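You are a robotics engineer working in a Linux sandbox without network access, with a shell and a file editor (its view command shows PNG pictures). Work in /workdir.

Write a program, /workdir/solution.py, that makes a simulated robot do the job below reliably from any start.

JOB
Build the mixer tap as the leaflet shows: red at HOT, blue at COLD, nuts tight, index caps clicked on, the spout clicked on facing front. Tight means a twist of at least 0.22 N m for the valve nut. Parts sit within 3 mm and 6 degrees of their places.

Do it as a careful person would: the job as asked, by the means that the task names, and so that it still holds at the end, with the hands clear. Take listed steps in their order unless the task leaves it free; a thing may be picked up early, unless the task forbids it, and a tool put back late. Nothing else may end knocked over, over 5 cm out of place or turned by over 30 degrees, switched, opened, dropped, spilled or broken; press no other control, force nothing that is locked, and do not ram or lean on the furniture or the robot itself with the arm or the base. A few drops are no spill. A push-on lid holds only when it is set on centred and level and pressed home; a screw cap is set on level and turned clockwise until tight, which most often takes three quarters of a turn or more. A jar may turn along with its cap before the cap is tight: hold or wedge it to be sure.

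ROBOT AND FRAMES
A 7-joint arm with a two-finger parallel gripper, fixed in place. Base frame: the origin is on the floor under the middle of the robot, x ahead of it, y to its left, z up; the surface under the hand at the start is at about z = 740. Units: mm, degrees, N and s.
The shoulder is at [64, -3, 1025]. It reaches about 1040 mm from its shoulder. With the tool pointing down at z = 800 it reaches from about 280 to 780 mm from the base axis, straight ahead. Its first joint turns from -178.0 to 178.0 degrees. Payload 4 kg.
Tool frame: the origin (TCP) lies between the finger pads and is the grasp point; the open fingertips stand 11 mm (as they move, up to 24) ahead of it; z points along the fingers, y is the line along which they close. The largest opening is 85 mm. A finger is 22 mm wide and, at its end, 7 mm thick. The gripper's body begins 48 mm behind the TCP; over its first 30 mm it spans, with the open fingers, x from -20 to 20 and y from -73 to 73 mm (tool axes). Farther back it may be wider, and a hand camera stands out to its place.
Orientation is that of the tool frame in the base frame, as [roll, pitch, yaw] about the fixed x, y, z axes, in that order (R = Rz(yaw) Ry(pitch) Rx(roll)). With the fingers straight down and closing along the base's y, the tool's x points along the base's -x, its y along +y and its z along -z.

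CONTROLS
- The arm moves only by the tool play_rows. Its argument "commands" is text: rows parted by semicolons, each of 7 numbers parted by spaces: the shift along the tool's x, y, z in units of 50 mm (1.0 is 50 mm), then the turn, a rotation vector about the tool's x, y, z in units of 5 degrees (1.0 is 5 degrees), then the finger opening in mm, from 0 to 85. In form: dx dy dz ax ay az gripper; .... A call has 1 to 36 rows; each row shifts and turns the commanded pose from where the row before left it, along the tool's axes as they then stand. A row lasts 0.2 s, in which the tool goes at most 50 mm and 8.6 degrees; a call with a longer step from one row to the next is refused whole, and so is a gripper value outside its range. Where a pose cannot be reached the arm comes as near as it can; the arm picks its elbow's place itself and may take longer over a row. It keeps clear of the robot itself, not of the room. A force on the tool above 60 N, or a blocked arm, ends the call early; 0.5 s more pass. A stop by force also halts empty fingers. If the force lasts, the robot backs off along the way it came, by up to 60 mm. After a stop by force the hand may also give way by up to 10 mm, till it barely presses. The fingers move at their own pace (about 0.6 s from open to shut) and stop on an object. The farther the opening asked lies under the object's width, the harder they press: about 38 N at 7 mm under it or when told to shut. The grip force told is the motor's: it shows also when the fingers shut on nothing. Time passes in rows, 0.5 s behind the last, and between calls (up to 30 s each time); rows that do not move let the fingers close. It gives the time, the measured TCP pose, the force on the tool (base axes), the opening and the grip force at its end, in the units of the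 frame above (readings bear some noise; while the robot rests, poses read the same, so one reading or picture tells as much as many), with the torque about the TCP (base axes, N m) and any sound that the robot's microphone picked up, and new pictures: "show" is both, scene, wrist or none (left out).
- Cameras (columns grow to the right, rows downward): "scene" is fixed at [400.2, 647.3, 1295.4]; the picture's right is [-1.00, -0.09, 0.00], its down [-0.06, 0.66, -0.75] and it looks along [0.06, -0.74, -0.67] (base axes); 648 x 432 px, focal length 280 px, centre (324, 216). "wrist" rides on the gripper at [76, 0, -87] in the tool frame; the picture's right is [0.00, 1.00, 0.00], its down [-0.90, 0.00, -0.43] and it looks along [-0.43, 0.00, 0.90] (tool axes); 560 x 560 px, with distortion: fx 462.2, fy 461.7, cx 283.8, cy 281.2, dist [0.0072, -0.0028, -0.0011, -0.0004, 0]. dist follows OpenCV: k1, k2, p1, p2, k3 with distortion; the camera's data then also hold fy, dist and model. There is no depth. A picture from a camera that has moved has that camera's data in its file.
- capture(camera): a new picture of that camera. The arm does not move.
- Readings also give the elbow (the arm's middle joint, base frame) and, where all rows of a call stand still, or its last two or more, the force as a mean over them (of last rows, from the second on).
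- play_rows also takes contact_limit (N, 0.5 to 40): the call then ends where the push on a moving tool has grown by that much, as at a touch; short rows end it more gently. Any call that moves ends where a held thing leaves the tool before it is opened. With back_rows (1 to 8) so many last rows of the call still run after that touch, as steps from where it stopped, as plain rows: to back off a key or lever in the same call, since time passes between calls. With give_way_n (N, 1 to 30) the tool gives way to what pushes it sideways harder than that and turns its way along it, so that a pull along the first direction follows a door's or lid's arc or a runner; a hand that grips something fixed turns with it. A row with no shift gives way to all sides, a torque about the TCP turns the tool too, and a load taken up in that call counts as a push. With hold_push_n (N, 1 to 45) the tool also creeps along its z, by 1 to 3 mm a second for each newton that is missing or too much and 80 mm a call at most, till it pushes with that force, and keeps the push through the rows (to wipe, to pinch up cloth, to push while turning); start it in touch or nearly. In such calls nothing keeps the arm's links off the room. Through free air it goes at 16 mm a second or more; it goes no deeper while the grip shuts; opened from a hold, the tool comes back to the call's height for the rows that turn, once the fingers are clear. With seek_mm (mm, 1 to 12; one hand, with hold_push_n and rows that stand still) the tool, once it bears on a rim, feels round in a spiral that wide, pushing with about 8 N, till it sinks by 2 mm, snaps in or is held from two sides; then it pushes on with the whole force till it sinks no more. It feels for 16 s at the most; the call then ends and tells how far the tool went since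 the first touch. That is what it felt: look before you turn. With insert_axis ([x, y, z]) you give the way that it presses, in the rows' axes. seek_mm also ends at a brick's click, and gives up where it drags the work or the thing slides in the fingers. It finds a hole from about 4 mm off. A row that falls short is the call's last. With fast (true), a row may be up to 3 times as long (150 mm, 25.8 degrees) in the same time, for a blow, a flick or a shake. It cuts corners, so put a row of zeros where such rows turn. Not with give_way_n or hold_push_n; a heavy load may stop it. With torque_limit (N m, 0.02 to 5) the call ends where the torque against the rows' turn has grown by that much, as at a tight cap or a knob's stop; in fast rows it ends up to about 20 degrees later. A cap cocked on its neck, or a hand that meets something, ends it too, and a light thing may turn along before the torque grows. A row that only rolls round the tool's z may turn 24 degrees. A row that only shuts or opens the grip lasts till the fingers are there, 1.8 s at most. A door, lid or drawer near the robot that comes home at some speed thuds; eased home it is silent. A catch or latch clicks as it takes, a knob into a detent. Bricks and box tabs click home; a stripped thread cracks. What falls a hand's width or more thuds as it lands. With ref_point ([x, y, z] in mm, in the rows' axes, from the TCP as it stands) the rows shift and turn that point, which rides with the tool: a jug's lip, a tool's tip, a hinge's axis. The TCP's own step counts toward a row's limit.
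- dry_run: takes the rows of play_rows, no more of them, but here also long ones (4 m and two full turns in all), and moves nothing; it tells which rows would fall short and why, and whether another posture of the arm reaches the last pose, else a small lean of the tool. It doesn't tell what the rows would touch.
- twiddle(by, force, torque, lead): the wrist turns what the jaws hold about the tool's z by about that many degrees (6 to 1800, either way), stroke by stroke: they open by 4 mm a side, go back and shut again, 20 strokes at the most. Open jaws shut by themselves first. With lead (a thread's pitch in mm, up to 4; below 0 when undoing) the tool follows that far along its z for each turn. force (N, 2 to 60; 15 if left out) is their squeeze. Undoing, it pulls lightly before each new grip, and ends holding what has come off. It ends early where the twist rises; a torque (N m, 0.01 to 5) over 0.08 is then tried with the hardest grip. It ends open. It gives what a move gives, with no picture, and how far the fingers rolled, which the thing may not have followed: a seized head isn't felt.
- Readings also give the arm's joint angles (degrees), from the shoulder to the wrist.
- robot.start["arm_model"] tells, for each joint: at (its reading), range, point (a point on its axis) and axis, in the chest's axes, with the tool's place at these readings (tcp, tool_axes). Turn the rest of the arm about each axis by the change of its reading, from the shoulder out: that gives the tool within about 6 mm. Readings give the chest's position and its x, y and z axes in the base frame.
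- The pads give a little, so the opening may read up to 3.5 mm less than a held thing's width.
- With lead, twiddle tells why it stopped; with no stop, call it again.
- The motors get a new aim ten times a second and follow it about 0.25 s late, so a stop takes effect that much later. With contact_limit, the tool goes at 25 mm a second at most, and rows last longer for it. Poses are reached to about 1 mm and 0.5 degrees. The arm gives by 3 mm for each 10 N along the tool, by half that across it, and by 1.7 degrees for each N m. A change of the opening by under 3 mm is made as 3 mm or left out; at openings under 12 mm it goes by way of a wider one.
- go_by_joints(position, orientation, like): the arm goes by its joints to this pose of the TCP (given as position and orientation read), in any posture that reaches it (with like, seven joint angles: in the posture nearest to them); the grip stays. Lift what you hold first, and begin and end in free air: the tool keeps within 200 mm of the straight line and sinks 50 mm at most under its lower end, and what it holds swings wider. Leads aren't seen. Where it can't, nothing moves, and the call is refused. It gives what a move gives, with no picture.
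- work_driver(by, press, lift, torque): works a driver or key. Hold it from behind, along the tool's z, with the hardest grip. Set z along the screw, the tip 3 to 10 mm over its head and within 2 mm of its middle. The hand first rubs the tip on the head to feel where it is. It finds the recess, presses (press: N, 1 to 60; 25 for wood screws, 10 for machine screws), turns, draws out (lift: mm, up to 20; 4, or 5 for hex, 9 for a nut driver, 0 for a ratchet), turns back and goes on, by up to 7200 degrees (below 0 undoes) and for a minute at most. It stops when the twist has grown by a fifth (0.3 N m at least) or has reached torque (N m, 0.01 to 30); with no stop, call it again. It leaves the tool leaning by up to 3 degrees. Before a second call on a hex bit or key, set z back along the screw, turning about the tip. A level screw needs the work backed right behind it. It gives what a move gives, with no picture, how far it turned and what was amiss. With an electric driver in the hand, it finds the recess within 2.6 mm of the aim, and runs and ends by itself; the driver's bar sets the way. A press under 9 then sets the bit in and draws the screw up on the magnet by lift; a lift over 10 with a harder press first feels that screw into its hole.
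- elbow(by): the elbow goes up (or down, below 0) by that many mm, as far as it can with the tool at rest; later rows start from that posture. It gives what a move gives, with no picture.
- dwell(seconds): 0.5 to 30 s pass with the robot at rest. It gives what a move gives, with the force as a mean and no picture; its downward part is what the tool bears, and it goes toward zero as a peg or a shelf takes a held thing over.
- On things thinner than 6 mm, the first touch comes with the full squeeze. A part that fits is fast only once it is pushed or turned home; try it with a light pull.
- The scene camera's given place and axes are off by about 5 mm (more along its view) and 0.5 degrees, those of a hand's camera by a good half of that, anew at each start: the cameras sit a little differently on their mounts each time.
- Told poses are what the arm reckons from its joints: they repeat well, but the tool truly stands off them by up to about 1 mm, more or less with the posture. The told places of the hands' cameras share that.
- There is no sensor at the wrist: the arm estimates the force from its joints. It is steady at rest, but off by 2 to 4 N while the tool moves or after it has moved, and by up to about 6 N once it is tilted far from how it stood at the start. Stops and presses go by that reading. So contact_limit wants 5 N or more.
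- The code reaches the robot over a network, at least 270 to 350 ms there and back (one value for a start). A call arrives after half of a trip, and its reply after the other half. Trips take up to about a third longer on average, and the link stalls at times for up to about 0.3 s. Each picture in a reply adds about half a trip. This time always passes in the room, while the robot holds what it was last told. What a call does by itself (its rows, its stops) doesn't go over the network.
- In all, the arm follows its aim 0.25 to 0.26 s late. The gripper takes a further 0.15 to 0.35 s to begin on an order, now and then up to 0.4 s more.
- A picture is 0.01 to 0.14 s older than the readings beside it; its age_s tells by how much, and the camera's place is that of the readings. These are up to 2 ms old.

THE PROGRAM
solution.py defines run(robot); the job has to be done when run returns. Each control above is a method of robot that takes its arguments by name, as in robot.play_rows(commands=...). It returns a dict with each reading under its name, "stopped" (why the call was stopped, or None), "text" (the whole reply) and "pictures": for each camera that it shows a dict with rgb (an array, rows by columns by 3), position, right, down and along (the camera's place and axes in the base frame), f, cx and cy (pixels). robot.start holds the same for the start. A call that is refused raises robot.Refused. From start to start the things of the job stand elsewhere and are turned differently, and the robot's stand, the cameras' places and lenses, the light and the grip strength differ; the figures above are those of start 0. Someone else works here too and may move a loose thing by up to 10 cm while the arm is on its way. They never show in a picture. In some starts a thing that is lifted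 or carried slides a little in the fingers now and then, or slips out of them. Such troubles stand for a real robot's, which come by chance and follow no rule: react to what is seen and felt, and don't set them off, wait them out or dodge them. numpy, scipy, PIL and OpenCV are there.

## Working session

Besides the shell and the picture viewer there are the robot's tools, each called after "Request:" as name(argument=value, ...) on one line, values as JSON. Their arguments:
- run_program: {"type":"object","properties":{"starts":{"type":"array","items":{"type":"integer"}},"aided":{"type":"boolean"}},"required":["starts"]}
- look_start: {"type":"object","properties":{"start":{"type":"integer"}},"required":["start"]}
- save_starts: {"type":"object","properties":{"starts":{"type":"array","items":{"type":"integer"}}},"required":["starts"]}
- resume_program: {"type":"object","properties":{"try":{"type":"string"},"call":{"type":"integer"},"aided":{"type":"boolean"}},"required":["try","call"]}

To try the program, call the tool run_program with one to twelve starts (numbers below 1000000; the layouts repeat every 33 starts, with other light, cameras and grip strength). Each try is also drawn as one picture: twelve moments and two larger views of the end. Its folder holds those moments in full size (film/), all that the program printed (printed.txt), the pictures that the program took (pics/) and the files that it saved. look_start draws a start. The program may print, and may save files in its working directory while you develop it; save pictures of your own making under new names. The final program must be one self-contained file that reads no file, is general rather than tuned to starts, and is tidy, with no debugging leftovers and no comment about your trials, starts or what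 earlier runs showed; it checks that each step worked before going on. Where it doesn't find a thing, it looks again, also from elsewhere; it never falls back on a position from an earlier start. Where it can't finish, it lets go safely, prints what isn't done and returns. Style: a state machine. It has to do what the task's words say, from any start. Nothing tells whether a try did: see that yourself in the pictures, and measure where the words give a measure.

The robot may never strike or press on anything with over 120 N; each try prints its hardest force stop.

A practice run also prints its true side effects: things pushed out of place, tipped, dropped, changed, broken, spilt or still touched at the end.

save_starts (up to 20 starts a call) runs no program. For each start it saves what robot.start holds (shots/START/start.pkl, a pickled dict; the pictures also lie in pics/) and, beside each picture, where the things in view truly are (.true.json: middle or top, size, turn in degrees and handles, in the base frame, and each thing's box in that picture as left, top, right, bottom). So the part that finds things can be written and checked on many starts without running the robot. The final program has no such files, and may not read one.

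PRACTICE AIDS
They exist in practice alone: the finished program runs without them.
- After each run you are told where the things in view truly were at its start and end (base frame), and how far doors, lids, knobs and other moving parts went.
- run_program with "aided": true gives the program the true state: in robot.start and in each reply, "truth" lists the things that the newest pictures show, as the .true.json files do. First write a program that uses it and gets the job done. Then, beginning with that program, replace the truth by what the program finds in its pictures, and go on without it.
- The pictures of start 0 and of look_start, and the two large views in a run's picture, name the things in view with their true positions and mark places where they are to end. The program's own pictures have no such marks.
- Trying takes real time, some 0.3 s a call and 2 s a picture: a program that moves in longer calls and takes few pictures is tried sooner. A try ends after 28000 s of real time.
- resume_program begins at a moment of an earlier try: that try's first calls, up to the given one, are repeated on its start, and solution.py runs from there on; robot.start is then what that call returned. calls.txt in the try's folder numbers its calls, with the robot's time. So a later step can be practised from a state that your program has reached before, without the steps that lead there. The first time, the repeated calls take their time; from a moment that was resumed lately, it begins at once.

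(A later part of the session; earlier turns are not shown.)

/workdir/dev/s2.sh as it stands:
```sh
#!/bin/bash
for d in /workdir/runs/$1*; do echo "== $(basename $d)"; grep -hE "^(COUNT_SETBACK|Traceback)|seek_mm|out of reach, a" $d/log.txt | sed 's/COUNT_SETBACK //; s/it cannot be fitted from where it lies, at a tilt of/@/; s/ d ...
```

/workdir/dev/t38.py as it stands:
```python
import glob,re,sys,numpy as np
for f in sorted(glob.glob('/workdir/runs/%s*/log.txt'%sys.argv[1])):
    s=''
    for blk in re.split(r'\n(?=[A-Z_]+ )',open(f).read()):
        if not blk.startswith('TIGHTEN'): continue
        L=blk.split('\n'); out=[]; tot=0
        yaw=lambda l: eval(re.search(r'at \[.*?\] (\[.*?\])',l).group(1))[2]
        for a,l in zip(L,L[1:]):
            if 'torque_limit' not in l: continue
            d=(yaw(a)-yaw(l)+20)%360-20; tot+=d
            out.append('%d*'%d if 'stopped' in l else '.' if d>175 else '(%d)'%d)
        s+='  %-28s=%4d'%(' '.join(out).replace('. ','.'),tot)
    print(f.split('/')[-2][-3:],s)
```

```bash
cd /workdir && dev/s2.sh 054 | paste - - && grep -H "^   dry" runs/054*/log.txt | cut -c1-220; for r in 418 333 352 366; do echo == $r; awk '/^CARRY spout middle/{c++} c==1&&n++<9' runs/054_start$r/log.txt | cut -c1-200; done; export OMP_NUM_THREADS=1; python dev/t38.py 054 2>&1 | tail -10
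```

```text
== 054_start333	 SEEK 5 | SEEK 8 | SEEK 12 | handle cold SLIP | handle cold the fingers closed to 0 mm, not on it | handle cold SLIP | handle cold @ 180 |
== 054_start349	 nut cold the fingers closed to 0 mm, not on it |
== 054_start350	 SEEK 5 | spout collar SLIP |
== 054_start351	 shroud cold the fingers closed to 0 mm, not on it |
== 054_start352	 shroud cold SLIP | shroud cold @ 161 | shroud cold @ 90 | shroud cold @ 180 | shroud cold @ 87 | SEEK 5 | spout it is not on the tap | spout @ 97 | spout the fingers closed to 24 mm, not on it | spout @ 96 | spout the fingers closed to 24 mm, not on it | spout @ 97 | spout the fingers closed to 24 mm, not on it | spout @ 96 | spout the fingers closed to 24 mm, not on it | spout @ 96 | spout @ 92 |
== 054_start362	
== 054_start366	 shroud cold the fingers closed to 0 mm, not on it |
== 054_start369	 handle hot the fingers closed to 0 mm, not on it | handle hot @ 8 |
== 054_start418	
== 054_start422	
runs/054_start333/log.txt:   dry every row is in reach
runs/054_start349/log.txt:   dry every row is in reach
runs/054_start350/log.txt:   dry every row is in reach
runs/054_start351/log.txt:   dry every row is in reach
runs/054_start352/log.txt:   dry every row is in reach
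runs/054_start352/log.txt:   dry every row is in reach
runs/054_start352/log.txt:   dry every row is in reach
runs/054_start362/log.txt:   dry every row is in reach
runs/054_start366/log.txt:   dry every row is in reach
runs/054_start369/log.txt:   dry every row is in reach
runs/054_start418/log.txt:   dry every row is in reach
runs/054_start422/log.txt:   dry every row is in reach
== 418
CARRY spout middle
   #410 play t1045 {'contact_limit': 14.0} aim [724.9, -104.9, 866.1] at [724.4, -105.0, 959.7] [179.8, -40.1, 0.1] F [-1.0, -0.5, -3.7] T [-0.23, 0.19, -0.02] g 19.6 q3 24 
   dry every row is in reach
   #412 play t1053  aim [724.9, -104.9, 960.0] at [600.1, 19.7, 958.9] [-179.7, -40.4, 89.6] F [-0.4, -1.7, -3.0] T [0.16, 0.12, 0.06] g 19.6 q3 1 
   #413 play t1055 {'contact_limit': 14.0} aim [599.6, 19.8, 960.0] at [599.6, 19.9, 949.5] [-179.8, -40.4, 89.6] F [-2.1, -0.5, -1.8] T [-0.15, 0.01, 0.01] g 19.6 q3 1 
FIT spout middle
   #414 play t1061 {'contact_limit': 10.0} aim [599.6, 19.8, 950.2] at [599.5, 19.1, 894.7] [-179.9, -40.2, 90.1] F [-1.0, 1.2, -1.3] T [-0.01, -0.33, 0.0] g 19.6 q3 2 
RELEASE spout middle
   #415 play t1062  aim [599.6, 19.8, 895.1] at [599.5, 19.3, 894.0] [-179.7, -40.1, 90.0] F [-1.6, 0.3, -1.8] T [-0.04, -0.24, 0.05] g 19.6 q3 2 
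== 333
CARRY spout middle
   #646 play t1741 {'contact_limit': 14.0} aim [725.0, -105.2, 866.6] at [724.4, -105.5, 975.2] [-180.0, -39.8, -0.2] F [-3.3, -0.7, 0.0] T [-0.01, -0.28, 0.34] g 19.6 q3 27 
   dry every row is in reach
   #648 play t1749  aim [725.0, -105.2, 975.0] at [599.4, 20.9, 975.1] [-179.8, -40.1, 89.9] F [-1.5, -1.6, 0.0] T [0.07, -0.4, -0.01] g 19.6 q3 2 
   #649 play t1752 {'contact_limit': 14.0} aim [600.0, 20.9, 975.0] at [599.5, 21.5, 951.5] [-179.7, -40.2, 89.9] F [-1.1, -1.0, 0.2] T [0.08, -0.35, 0.0] g 19.6 q3 2 
FIT spout middle
   #650 play t1758 {'contact_limit': 10.0} aim [600.0, 20.9, 951.6] at [599.5, 20.8, 896.1] [-179.6, -40.3, 89.9] F [-1.8, -1.2, -0.8] T [0.09, -0.41, -0.02] g 19.6 q3 2 
RELEASE spout middle
   #651 play t1759  aim [600.0, 20.9, 896.0] at [599.7, 20.7, 896.4] [-179.7, -40.2, 89.9] F [-1.8, -1.2, -0.8] T [0.08, -0.4, -0.02] g 19.6 q3 2 
== 352
CARRY spout middle
   #599 play t1708 {'contact_limit': 14.0} aim [725.9, -105.0, 866.5] at [725.2, -105.0, 974.1] [-179.8, -40.0, -0.3] F [1.1, -1.2, -2.1] T [0.1, 0.3, 0.16] g 16.8 q3 27 
   dry every row is in reach
   #601 play t1716  aim [725.9, -105.0, 975.0] at [603.8, 17.8, 974.7] [180.0, -40.1, 87.3] F [2.1, 2.3, -0.2] T [-0.37, 0.29, 0.19] g 16.8 q3 3 
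   #602 play t1717  aim [604.2, 17.4, 975.0] at [600.5, 21.3, 974.8] [179.7, -39.9, 90.0] F [3.3, 0.2, -0.6] T [-0.16, 0.46, 0.28] g 16.8 q3 3 
   #603 play t1720 {'contact_limit': 14.0} aim [600.8, 20.8, 975.0] at [600.6, 20.3, 950.5] [179.8, -39.9, 90.0] F [1.5, 1.9, -0.8] T [-0.38, 0.26, 0.23] g 16.8 q3 3 
FIT spout middle
   #604 play t1724 {'contact_limit': 10.0} aim [600.8, 20.8, 951.1] at [601.1, 20.5, 930.9] [179.7, -39.3, 89.8] F [3.6, 1.7, 1.9] T [-0.57, 0.6, 0.19] g 16.8 q3 4 stopped in row 15: TOUCH
   #605 play t1739 {'hold_push_n': 10, 'seek_mm': 5, 'insert_axis': [-0.6427876096865393, 0.0, 0.766044443118978]} aim [600.8, 20.8, 930.9] at [587.8, -1.4, 868.0] [-177.8, -31.0, 84.1] F [2.9, 0.4, -
== 366
CARRY spout middle
   #465 play t1154 {'contact_limit': 14.0} aim [724.9, -104.2, 866.8] at [725.0, -104.3, 974.1] [-180.0, -39.9, 0.1] F [2.2, -1.8, -4.6] T [-0.08, -0.09, 0.33] g 19.6 q3 27 
   dry every row is in reach
   #467 play t1162  aim [724.9, -104.2, 975.0] at [603.8, 17.4, 974.4] [-179.8, -39.9, 87.1] F [2.7, -1.4, -3.2] T [0.38, -0.06, 0.31] g 19.6 q3 3 
   #468 play t1163  aim [603.5, 17.6, 975.0] at [600.5, 21.3, 975.1] [-179.9, -39.8, 89.7] F [1.8, -1.1, -3.1] T [0.24, -0.1, 0.38] g 19.6 q3 3 
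   #469 play t1165 {'contact_limit': 14.0} aim [600.1, 21.0, 975.0] at [600.6, 21.6, 950.9] [-179.8, -39.9, 89.6] F [1.6, -0.8, -2.3] T [0.12, -0.03, 0.4] g 19.6 q3 3 
FIT spout middle
   #470 play t1171 {'contact_limit': 10.0} aim [600.1, 21.0, 951.4] at [600.2, 20.5, 895.1] [-179.7, -39.8, 89.6] F [2.2, -1.2, -3.0] T [0.2, 0.05, 0.5] g 19.6 q3 3 
RELEASE spout middle
333   ......27* 0*                =1109  ......17* 41*               =1140
349   ......68* 13*               =1162  ......7* 14*                =1103
350   ......36* 10*               =1127  ......15* 22*               =1118
351   ......13* 3*                =1097  ...61* ..162* 15*           =1139
352   ......22* 1*                =1104  ......34* 8*                =1125
362   ......19* 13*               =1114  ......13* 20*               =1115
366   ......27* 1*                =1109  ......45* 9*                =1137
369   ......38* 10*               =1130  ......52* 0*                =1135
418   ......19* 0*                =1101  ......27* 5*                =1113
422   ......27* 0*                =1108  ......26* 0*                =1107
```

```bash
cd /workdir; ls; wc -l src/*.py; cat dev/build.sh; ls runs | tail -15
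```

```text
__pycache__
dev
pics
runs
shots
solution.py
src
start0
view
    82 src/10_head.py
   131 src/20_parts.py
   234 src/30_arm.py
   197 src/40_eye.py
   134 src/45_find.py
   279 src/46_outline.py
    97 src/48_world.py
   356 src/50_plan.py
   600 src/60_job.py
  2110 total
#!/bin/bash
cd /workdir
case "$1" in final) cat src/[1-6]*.py > solution.py;; inject) cat src/[1-6]*.py dev/hooks.py dev/inject.py > solution.py;; *) cat src/[1-6]*.py dev/hooks.py > solution.py;; esac
python -m py_compile solution.py; wc -l solution.py
051_start422
051_start423
051_start424
052_start418
053_start0
054_start333
054_start349
054_start350
054_start351
054_start352
054_start362
054_start366
054_start369
054_start418
054_start422
```

```bash
cd /workdir; cat src/60_job.py
```

```text
# ---------------------------------------------------------------- the job

TOUCH = 10.0            # N at which a part that is being fitted has met something
BUMP = 14.0             # N at which the moving hand has met something
MOST_PUSH = 32.0        # N on a part that has to click
MOST_TORQUE = 1.0       # N m on a part that is being aimed
MOST_TWIST = 6.0        # degrees by which a handle or the spout may stand askew
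MOST_SETBACKS = 20      # in one step
SURVEY_HEIGHT = 450.0
# The spots that are photographed, in the plate's frame, and the slant of the view; glare spoils any one view.
SURVEY = ([(-130, y, 0) for y in (330, 110, -110, -330)] + [(150, y, 0) for y in (-330, -110, 110, 330)]
          + [(110, y, 24) for y in (240, 0, -240)] + [(-130, y, -21) for y in (-240, 0, 240)]
          + [(x, y, 10) for y in (600, -600) for x in (-160, 60)])
# Poses from which the camera is calibrated on the tap: x, y, height, heading and lean in the plate's frame.
CALIBRATION_POSES = [(-60, 0, 190, 0, 40), (0, 0, 210, 0, 0), (0, 0, 210, 95, 0), (0, 90, 160, 90, 0),
                     (0, 0, 210, -95, 0), (0, -90, 160, -90, 0)]


class Job:
    """The state machine. Each state is a method that returns the next state, or None at the end."""

    def __init__(self, robot):
        self.robot = robot
        self.hand, self.arm, self.world = Hand(robot), Kinematics(robot.start), World()
        self.planner = Planner(self.arm, self.world)
        self.mount = np.zeros(6)
        self.outlooks = []      # the poses from which the bench is surveyed
        self.views = []         # what they showed at first
        self.suspects = []      # where a lost part may be, and how it seems to lie
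        self.todo = list(STEPS)
        self.setbacks = 0
        self.part = None        # the part of the present step, where it last stood
        self.access = None      # the hand's way to it
        self.hold = None        # how it sits in the hand, while it does
        self.turned = False     # whether it has been tightened or aimed since it was fitted
        self.next_check = None  # the state that checks it, once it is on the tap

    @property
    def kind(self):
        return self.todo[0][0]

    @property
    def station(self):
        return self.todo[0][1]

    def run(self):
        state = self.seek_tap
        while state:
            try:
                state = state()
            except (Dropped, Trouble, ValueError, ArithmeticError, self.robot.Refused) as problem:
                state = self.setback(problem)
        for kind, station in self.todo:
            print(f"Not done: {kind.name} ({station})")

    def count_setback(self, problem):
        print(f"{self.kind.name} ({self.station}): {problem}" if self.todo else problem)
        self.setbacks += 1

    def setback(self, problem):
        """Chooses the state in which to go on after something went wrong."""
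        self.count_setback(problem)
        self.suspects = []
        if isinstance(problem, Dropped) and self.hold:
            over_its_place = apart(self.foot(), self.world.station(self.station)) < 12
            self.hold = None
            if over_its_place:
                self.count_in()
        if self.setbacks > MOST_SETBACKS + 3:
            return self.let_go
        return self.set_down if self.hold else self.withdraw

    def count_in(self):
        self.part = self.world.seated(self.kind, self.station)
        if self.kind is SPOUT:
            self.part.yaw = self.access.heading - self.access.hold.spin
        self.world.fitted.append(self.part)
        self.turned, self.next_check = False, self.check_spout if self.kind is SPOUT else self.check

    # ------------------------------------------------------------ moving and looking

    def guarded(self, pose, step=10.0, rest=1):
        if self.hand.move(pose, step, rest, contact_limit=BUMP) or apart3(self.hand.pose, pose) > 5:
            raise Trouble("the hand was stopped on its way")

    def within_reach(self, pose):
        return self.arm.eased(pose) or pose

    def retreat(self, pose, step=10.0):
        self.hand.move(self.within_reach(pose), step, 2)

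    def close_on(self, width, tolerance=2.5):
        self.hand.grip(0)
        if abs(self.hand.gap - width) > tolerance:
            raise Trouble(f"the fingers closed to {self.hand.gap:.0f} mm, not on it")

    def travel(self, goal):
        """Goes to a pose over whatever stands on the bench. Once risen, it plans anew from how the joints stand."""
        hand = self.hand
        if goal is None or not self.planner.reaches(goal):
            raise Trouble("the place is out of reach")
        if apart3(hand.aim, goal) < 3 and angle_between(hand.aim, goal) < 2:
            return
        spheres = np.vstack([hand_spheres(hand.gap)] + ([self.hold.spheres()] if self.hold else []))
        straight = bool(self.hold) and self.hold.kind is SPOUT
        while True:
            across, joints = self.planner.route(hand.aim, hand.joints, goal, spheres, straight)
            if apart3(across[0], hand.aim) > 0.5:
                self.guarded(across[0])
            elif joints is None and not hand.can_follow(across):
                straight = False
            else:
                break
        stopped = hand.play(across[1:]) if joints is None else hand.swing(across, joints)
        if stopped:
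            if stopped != OUT_OF_REACH:
                self.planner.floor = max(across[0][0][2], across[-1][0][2]) + 90
            raise Trouble("the arm was stopped on its way")
        if apart3(hand.aim, goal) > 0.5:
            self.guarded(goal, rest=2)

    def look(self, pose=None):
        if pose is not None:
            self.travel(pose)
        picture = self.robot.capture(camera="wrist")["pictures"]["wrist"]
        return View(picture, self.hand.pose, self.hand.gap, self.mount)

    def look_down(self, spots, height=SURVEY_HEIGHT, slant=0.0):
        """Views of these spots on the bench, as far as the arm reaches."""
        self.hand.grip(85)
        poses = [self.planner.view(spot, height, slant) for spot in spots]
        return [self.look(pose) for pose in poses if pose]

    def look_closely(self, part):
        """Unhindered views of a part from up to four sides; along its axis where it lies on its side."""
        planner, middle = self.planner, part.spots.mean(0)
        blocks = self.world.blocks(without=Thing(part.foot, 0, part.kind))
        facing = self.arm.azimuth(middle)
        first = bearing(part.axes[:, 2]) if 30 < part.tilt < 150 else facing + 40
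        distance = 400 if part.kind is SPOUT else 260
        poses = []
        for heading in sorted(first + np.arange(0, 360, 90), key=lambda heading: wrap(heading - facing)):
            tries = [planner.view(middle, distance + back, slant, heading + aside)
                     for back, slant in ((0, 27), (60, 12)) for aside in (0, 30, -30)]
            poses += [pose for pose in tries if pose and planner.sees(pose, middle, blocks)][:1]
        poses += [planner.view(middle, distance + 80, slant) for slant in (30, 15, 0)[len(poses):]]
        self.hand.grip(85)
        return [self.look(pose) for pose in poses if pose]

    def seek_stand(self):
        """Looks along the back of the tap till the spout shows on its stand."""
        world = self.world
        for y in (-60, 60, -180, 180):
            views = self.look_down([world.tap.point([125, y, 0])], 420, 20)
            stand = views and find_stand(views, world.tap)
            if stand:
                world.stand, world.loose = stand, [stand]
                return
        raise Trouble("the spout's stand was not found")

    def look_at_stand(self):
        """The spout, if it is on its stand."""
        stand = self.world.stand
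        views = self.look_down([stand.point([0, ARCH, 0])], 420, 20)
        return views and spout_on_stand(views, stand)

    def reach_for(self, part):
        """Chooses the upright hand's way to a part on the tap, and returns the poses on it."""
        self.access = self.planner.access(Hold.planned(part.kind, 0), part)
        if not self.access:
            raise Trouble("there is no room for the hand above it")
        return self.planner.ends(self.access, part.place)

    def foot(self):
        """Where the held part's foot is."""
        position, rotation = self.hand.pose
        return position + rotation @ self.hold.foot

    # ------------------------------------------------------------ states: getting to know the bench

    def seek_tap(self):
        """Sweeps over the bench, first towards the robot's front, till two sockets show the tap's labels."""
        start, sockets = self.arm.azimuth(self.robot.start["position"]), []
        for radius, swing in itertools.product((560, 700, 630), (0, -20, -40, -60, -80, -100, 20, 40, 60, 80)):
            spot = self.arm.shoulder + about_z(start + swing * np.copysign(1, start)) @ [radius, 0, 0]
            for view in self.look_down([at_height(spot, BENCH)], 480, 18):
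                for socket in find_sockets(view):
                    for tap in [plate_between(socket, other) for other in sockets
                                if abs(apart(socket, other) - 2 * SOCKET_Y) < 8]:
                        for side in [hot_side(closer, tap) for closer in self.look_down([tap.place], 480, 18)]:
                            if side:
                                self.world.tap, self.world.hot_side = tap, side
                                return self.survey
                    sockets.append(socket)
        print("The tap was not found.")
        return None

    def survey(self):
        """Photographs the bench round the tap and finds the tall things in the arm's way."""
        world = self.world
        self.outlooks = [pose for x, y, slant in SURVEY
                         if (pose := self.planner.view(world.tap.point([x, y, 0]), SURVEY_HEIGHT, slant))]
        self.views = [self.look(pose) for pose in self.outlooks]
        world.leaflet = find_leaflet(self.views, world.tap)
        self.seek_stand()
        return self.calibrate

    def calibrate(self):
        """Measures the tap and the camera's mount from all round, and with that mount all the rest."""
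        world = self.world
        poses = [(world.tap.point(pose[:3]), attitude(world.tap.yaw + pose[3], pose[4])) for pose in CALIBRATION_POSES]
        views = [self.look(pose) for pose in poses if self.planner.reaches(pose)]
        mount, tap, share = fit_camera(views + self.views[1:3], world.tap)
        if share < 0.5:
            raise Trouble("the tap does not match its pictures")
        self.mount, world.tap = mount, tap
        for view in self.views:
            view.remount(mount)
        world.leaflet = world.leaflet and fit_leaflet(self.views, world.leaflet)
        self.seek_stand()
        world.take_stock(self.views)
        world.upright = [part.place for part in world.loose]
        return self.choose

    # ------------------------------------------------------------ states: one part

    def choose(self):
        """Chooses the part for the present step and its grip: one that is clearly seen and on the station's side."""
        world = self.world
        side = (world.station(self.station) - world.tap.place) / SOCKET_Y
        parts = [part for part in world.loose if part.kind is self.kind]
        ways = [(access.cost - 300 * min(part.score, 0.6) - 0.15 * side @ part.place, access, part) for part in parts
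                if world.trusts(part) and (access := self.planner.grasp(part, self.station))]
        if ways:
            _, self.access, self.part = min(ways, key=lambda way: way[0])
            return self.approach
        self.suspects = [Fallen.like(part) for part in parts]
        return self.examine if parts else self.search

    def approach(self):
        """Goes to the part and measures its place from close by."""
        part = self.part
        on_stand = self.look_at_stand() if self.kind is SPOUT else None
        self.hand.grip(open_for(self.kind))
        view = self.look(self.planner.ends(self.access, part.place)[0])
        seen = on_stand if self.kind is SPOUT else find_again(view, part)
        if not seen:
            raise Trouble("it is not where it was seen")
        part.place, part.yaw = seen.place, seen.yaw
        self.world.notice(view, 150)
        self.access.heading = min(self.planner.headings(self.access.hold, part),
                                  key=lambda heading: abs(wrap(heading - self.access.heading)))
        return self.grasp

    def grasp(self):
        hand, planned = self.hand, self.access.hold
        _, gate, pose = self.planner.ends(self.access, self.part.place)
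        self.planner.misses.append(pose)    # till the fingers have it
        self.guarded(self.within_reach(backed(gate, 0.6 * LOOK_BACK)))
        self.guarded(gate)
        if self.access.slide.any():
            self.guarded(pose)
        self.close_on(self.kind.width)
        self.planner.misses.pop()
        position, rotation = hand.pose
        foot = planned.foot if self.kind is HANDLE else rotation.T @ (self.part.place - position) * [1, 0, 1]
        self.hold = Hold(self.kind, planned.lean, foot)
        self.world.clear_spot(self.kind, self.part.place)
        hand.move(gate, 6, 0)
        self.retreat(lifted(gate, 45), 8)
        return self.carry

    def carry(self):
        """Brings the part over its place on the tap."""
        self.access = self.planner.placing(self.hold, self.station)
        if not self.access:
            raise Trouble("its place is out of reach")
        self.travel(self.hold.pose(self.planner.hover(self.kind, self.station), self.access.heading))
        return self.fit

    def fit(self):
        """Lowers the part till it rests; where it sticks at the rim, the hand feels for the way in.

        The spout is only set on loosely, to be aimed before it clicks.
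        """
        hand, kind = self.hand, self.kind
        hand.snapped = False
        lowest = self.world.station(self.station, kind.seat + (4 if kind is SPOUT else -10))
        bottom, _ = self.hold.pose(lowest, self.access.heading)
        for width in (5, 8, 12, None):
            hand.shift((bottom - hand.aim[0]) * UP, 2, 0, contact_limit=TOUCH)
            if hand.snapped or self.foot()[2] - BENCH < kind.entry - 4:
                return self.release
            if width:
                hand.seek(width)
        raise Trouble("it does not go on")

    def push_home(self):
        hand = self.hand
        for _ in range(9):
            if hand.snapped or hand.force[2] > MOST_PUSH:
                break
            hand.shift(-3 * UP, 1.5)
        return hand.snapped

    def let_off(self):
        """Opens the hand on a part that has come to rest, and backs it off."""
        self.hand.unload()
        self.hand.grip(open_for(self.kind))
        self.hold = None
        self.retreat(backed(self.hand.aim, LOOK_BACK))

    def release(self):
        self.let_off()
        self.count_in()
        return self.tighten if self.kind is NUT else self.next_check

    def check(self):
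        """Feels with the fingertips how high the part sits. A cap that has not clicked is pressed home."""
        hand, kind, part = self.hand, self.kind, self.part
        above, _, (_, rotation) = self.reach_for(part)
        self.travel(above)
        hand.grip(kind.straddle)
        seated = part.point([0, 0, kind.height + fingertip(kind.straddle) - NUT_TRAVEL * (kind is NUT)])
        if not hand.move((seated + 12 * UP, rotation), 10, 0, contact_limit=TOUCH):
            hand.move((seated - 14 * UP, rotation), 2, 0, contact_limit=TOUCH)
        clicked = not kind.clicks or hand.pose[0][2] > seated[2] - 2.5 and self.push_home()
        excess = hand.pose[0][2] - seated[2]
        hand.move(above, 10)
        if abs(excess) < 2.5 and clicked:
            if kind is NUT and not self.turned:
                return self.tighten
            return self.check_handle if kind is HANDLE else self.advance
        self.count_setback(f"its top is felt {excess:+.0f} mm off its place" if clicked else "it does not click")
        if self.setbacks > MOST_SETBACKS:
            return self.finish
        if kind is NUT and 0 < excess < NUT_TRAVEL + 2:
            return self.tighten
        self.world.fitted.remove(part)
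        if excess < -2.5:
            return self.search
        part.place[2] += excess
        hand.grip(open_for(kind))
        return self.grasp

    def check_handle(self):
        """Looks whether the handle's arms stand square to the plate."""
        part, self.next_check = self.part, self.check_handle
        self.hand.grip(open_for(HANDLE))
        view = self.look(self.reach_for(part)[0])
        turns = [Thing(part.place, yaw) for yaw in range(0, 90, 2)]
        part.yaw = fit_upright(arms_outline(), [view], turns, 0.5, 0.3, 1.5).yaw
        twist = self.world.twist(part)
        if abs(twist) < (MOST_TWIST if self.turned else MOST_TWIST / 2):
            return self.advance
        if self.turned:
            self.turned = False
            raise Trouble(f"it stands {twist:+.0f} degrees askew")
        return self.aim

    def check_spout(self):
        """Looks whether the spout is on the tap and which way it faces."""
        hand, part = self.hand, self.part
        hand.grip(85)
        poses = [self.planner.view(part.point([0, ARCH, 80]), 330, 30, self.world.tap.yaw + side) for side in (-50, 50)]
        views = [self.look(pose) for pose in poses if pose] or self.look_down([part.place], 400, 20)
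        seen = spout_on_tap(views, part.place)
        if not seen:
            self.world.fitted.remove(part)
            raise Trouble("it is not on the tap")
        part.yaw = seen.yaw
        if not hand.snapped:
            return self.aim
        if abs(self.world.twist(part)) < MOST_TWIST:
            return self.advance
        self.count_setback(f"it is locked {self.world.twist(part):+.0f} degrees off the front")
        return self.finish

    def aim(self):
        """Turns a handle square, or the loose spout to the front, where it is pushed down till it clicks.

        As the click locks the spout, it is looked at once more after a wide turn.
        """
        hand, kind, part = self.hand, self.kind, self.part
        access = self.planner.grasp(part)
        if not access:
            raise Trouble("there is no room to turn it")
        above, _, pose = self.planner.ends(access, part.place)
        hand.grip(open_for(kind))
        self.travel(above)
        self.guarded(pose)
        self.close_on(kind.width)
        twist = self.world.twist(part)
        hand.play([access.hold.pose(part.place, access.heading - share * twist)
                   for share in np.linspace(0, 1, 4 + int(abs(twist) / 3))], torque_limit=MOST_TORQUE)
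        part.yaw -= twist
        if kind is SPOUT and (self.turned or abs(twist) < MOST_TWIST) and not self.push_home():
            raise Trouble("it does not click")
        self.turned = True
        self.let_off()
        return self.next_check

    def tighten(self):
        """Turns the nut down stroke by stroke, till strokes keep ending at the tight twist.

        The torque reading is noisy, so it takes two such stops at the thread's end and three in a row before it.
        As the hand may spring back at a stop, a last slow stroke makes the nut finger tight.
        """
        hand, hold = self.hand, Hold.planned(NUT, 0)
        first, length = self.planner.nut_stroke(self.part.place)
        turned, stops = 0.0, 0

        def pose(angle, ahead=0.0):
            sunk = min(NUT_PITCH * (turned + ahead) / 360, NUT_TRAVEL)
            return hold.pose(self.part.place - sunk * UP, first - angle)

        def stroke(step, most, **options):
            """Grips, turns, opens and turns back. Returns whether it was stopped, and how far it got."""
            self.close_on(NUT.width)
            stopped = hand.play([pose(angle, angle) for angle in range(step, most + 1, step)], **options)
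            end = wrap(first - most / 2 - bearing(hand.aim[1][:, 0])) + most / 2
            hand.grip(open_for(NUT))
            hand.play([pose(angle, end) for angle in np.linspace(end, 0, int(end / 20) + 2)])
            hand.trim()
            return bool(stopped), end

        hand.grip(open_for(NUT))
        self.travel(lifted(pose(0), 60))
        self.guarded(pose(0))
        while stops < (2 if turned > NUT_THREAD else 3):
            if turned > 2500:
                raise Trouble("it does not screw down")
            at_twist, gain = stroke(15, length, torque_limit=NUT_TORQUE)
            turned += gain
            stops = at_twist + (stops if turned > NUT_THREAD or at_twist and gain < 45 else 0)
        stroke(3, 36)
        self.turned = True
        hand.move(lifted(hand.aim, LOOK_BACK), 10)
        return self.check

    def advance(self):
        """Goes on to the next step. After the last, the handles are looked at again, as they turn at a touch."""
        if self.todo.pop(0)[0] is SPOUT:
            self.todo = [step for step in STEPS if step[0] is HANDLE]
        self.setbacks, self.turned, self.hand.snapped = 0, False, False
        if not self.todo:
            return self.finish
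        self.part = self.world.fitted_at(self.kind, self.station)
        return self.check_handle if self.part else self.choose

    # ------------------------------------------------------------ states: a part that has moved or fallen

    def search(self):
        """Photographs the bench again and lists what has changed there and may be the part."""
        world = self.world
        world.loose = [part for part in world.loose if part.kind is not SPOUT or self.kind is not SPOUT]
        if self.kind is SPOUT and self.look_at_stand():
            world.loose.append(world.stand)
            world.upright.append(world.stand.place)
            return self.choose
        self.hand.grip(85)
        views = [self.look(pose) for pose in self.outlooks]
        spots = world.tap.point([(x, y, 0) for x, y, _ in SURVEY[:8]]) + about_z(100 * self.setbacks) @ [45, 0, 0]
        world.take_stock(views + (self.look_down(spots) if self.setbacks % 3 == 2 else []))
        grid = world.tap.point([[(x, y, 10) for x in range(-400, 421, 3)] for y in range(-860, 861, 3)])
        poses = []
        for place in find_changes(views, self.views, grid)[:6]:
            seeing = [view for view in views if view.sample(view.clear, view.project(place))]
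            nearest = sorted(seeing, key=lambda view: apart(view.position, place))[:3]
            poses += [find_pose(self.kind, nearest, place, world.ground)] if nearest else []
        least = 0.03 - 0.01 * self.setbacks     # the longer it takes, the fainter the likeness that gets a closer look
        self.suspects = sorted((pose for pose in poses if pose.score > least), key=lambda pose: -pose.score)[:3]
        self.suspects += [Fallen.like(part) for part in world.loose if part.kind is self.kind]
        return self.examine

    def examine(self):
        """Looks closely at where the part may be, to learn whether it is there and how it lies."""
        world, kind = self.world, self.kind
        if not self.suspects:
            raise Trouble("it is nowhere to be seen")
        guess = self.suspects.pop(0)
        views = self.look_closely(guess)
        part = views and find_pose(kind, views, guess.waist, world.ground, [(guess.foot, guess.axes)])
        if not part or part.score < max(0.04 - 0.003 * self.setbacks, 0.005):
            world.loose = [other for other in world.loose
                           if other.kind is not kind or apart(other.place, guess.foot) > 6]
            return self.examine
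        if kind is RING and part.tilt > 90:
            part = part.flipped()
        world.clear_spot(kind, part.spots)
        standing = Thing(at_height(part.foot, BENCH), bearing(part.axes[:, 0]), kind, 1.0)
        if part.tilt < 6 and part.foot[2] < BENCH + 5 and self.planner.grasp(standing, self.station):
            world.loose.append(standing)
            world.upright.append(standing.place)
            return self.choose
        self.count_setback(f"it cannot be fitted from where it lies, at a tilt of {part.tilt:.0f} degrees")
        self.part = part
        return self.pick_up

    def pick_up(self):
        """Grips a fallen part at a lean from which it can be turned towards upright."""
        hand, kind = self.hand, self.kind
        grip = self.planner.pick(self.part)
        if not grip:
            return self.drag
        strokes, hold, pose = grip
        self.planner.misses.append(pose)    # till the fingers have it
        hand.grip(kind.girth + 14)
        self.travel(self.within_reach(backed(pose, LOOK_BACK)))
        self.guarded(self.within_reach(backed(pose, 0.5 * LOOK_BACK)))
        if hand.move(pose, 5, 1, contact_limit=TOUCH):
            if apart3(hand.pose, pose) > 5:
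                raise Trouble("the hand met something")
            hand.unload()
        self.close_on(kind.girth, 4)
        self.planner.misses.pop()
        position, rotation = hand.pose
        self.hold = hold
        hold.foot[::2] = (rotation.T @ (self.part.foot - position))[::2]
        self.retreat(lifted(hand.aim, 45), 6)
        return self.carry if kind is SPOUT and not strokes else self.set_down

    def drag(self):
        """Draws a part out of a tight spot: nipped end to end, or under the shut fingertips."""
        hand, way = self.hand, self.planner.drag(self.part)
        if not way:
            raise Trouble("the fingers cannot get at it")
        opening, pose, shift = way
        hand.grip(opening)
        self.travel(backed(pose, 50))
        self.guarded(backed(pose, 12))
        if opening:
            self.guarded(pose, 4)
            hand.grip(0)
        else:
            if not hand.move(lifted(pose, 4), 2, 0, contact_limit=TOUCH):
                hand.shift(-16 * UP, 2, 0, contact_limit=TOUCH)
            hand.move((hand.pose[0] - 2 * UP, pose[1]), 2)
        hand.shift(shift, 4, contact_limit=BUMP)
        hand.grip(opening)
        hand.move(backed(hand.aim, 50), 10)
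        self.part.foot = self.part.foot + shift
        self.suspects = [self.part]
        return self.withdraw

    def set_down(self):
        """Sets the held part on a free place, as nearly upright as the hand can, or back on the spout's stand."""
        hand, hold, stand = self.hand, self.hold, self.world.stand
        if self.part is stand:
            self.suspects, pose = [], hold.pose(stand.place, stand.yaw)
        else:
            rest, pose = self.planner.site(hold, self.foot(), self.station)
            self.suspects = [rest]
        self.travel(lifted(pose, 45))
        hand.move(lifted(pose, -8), 2, 0, contact_limit=TOUCH)
        hand.unload()
        return self.withdraw

    # ------------------------------------------------------------ states: setbacks and the end

    def withdraw(self):
        """Opens the hand and backs it off, to try the step anew or to give up."""
        hand = self.hand
        hand.grip(hand.gap + 14 * bool(hand.opening == 0))
        self.hold = None
        if hand.pose[0][2] < BENCH + 200:
            self.retreat(backed(hand.aim, 50))
        elif hand.pose[0][2] > BENCH + 290 and apart(hand.pose[0], self.arm.shoulder) < HANDY - 100:
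            hand.shift(about_z(self.arm.azimuth(hand.pose[0])) @ [50, 0, 0])
        if self.setbacks > MOST_SETBACKS or not self.todo:
            return self.finish
        if not self.world.upright and not self.world.fitted:
            return self.survey if self.world.tap else self.seek_tap
        if any(part is self.part for part in self.world.fitted):
            return self.next_check
        return self.examine if self.suspects else self.search

    def let_go(self):
        """The last resort: lowers whatever the hand holds till it touches, opens and rises."""
        hand = self.hand
        try:
            if self.hold:
                hand.move((at_height(hand.aim[0], BENCH), hand.aim[1]), 4, 0, contact_limit=TOUCH)
            hand.grip(hand.gap + 14)
            hand.move(backed(hand.aim, LOOK_BACK), 10, contact_limit=BUMP)
        except (Dropped, self.robot.Refused) as problem:
            print(problem)
        return None

    def finish(self):
        """Leaves the hand well clear of the tap."""
        if self.world.tap:
            self.travel(self.planner.view(self.world.tap.place, SURVEY_HEIGHT, 15))
        return None


def run(robot):
    Job(robot).run()
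```

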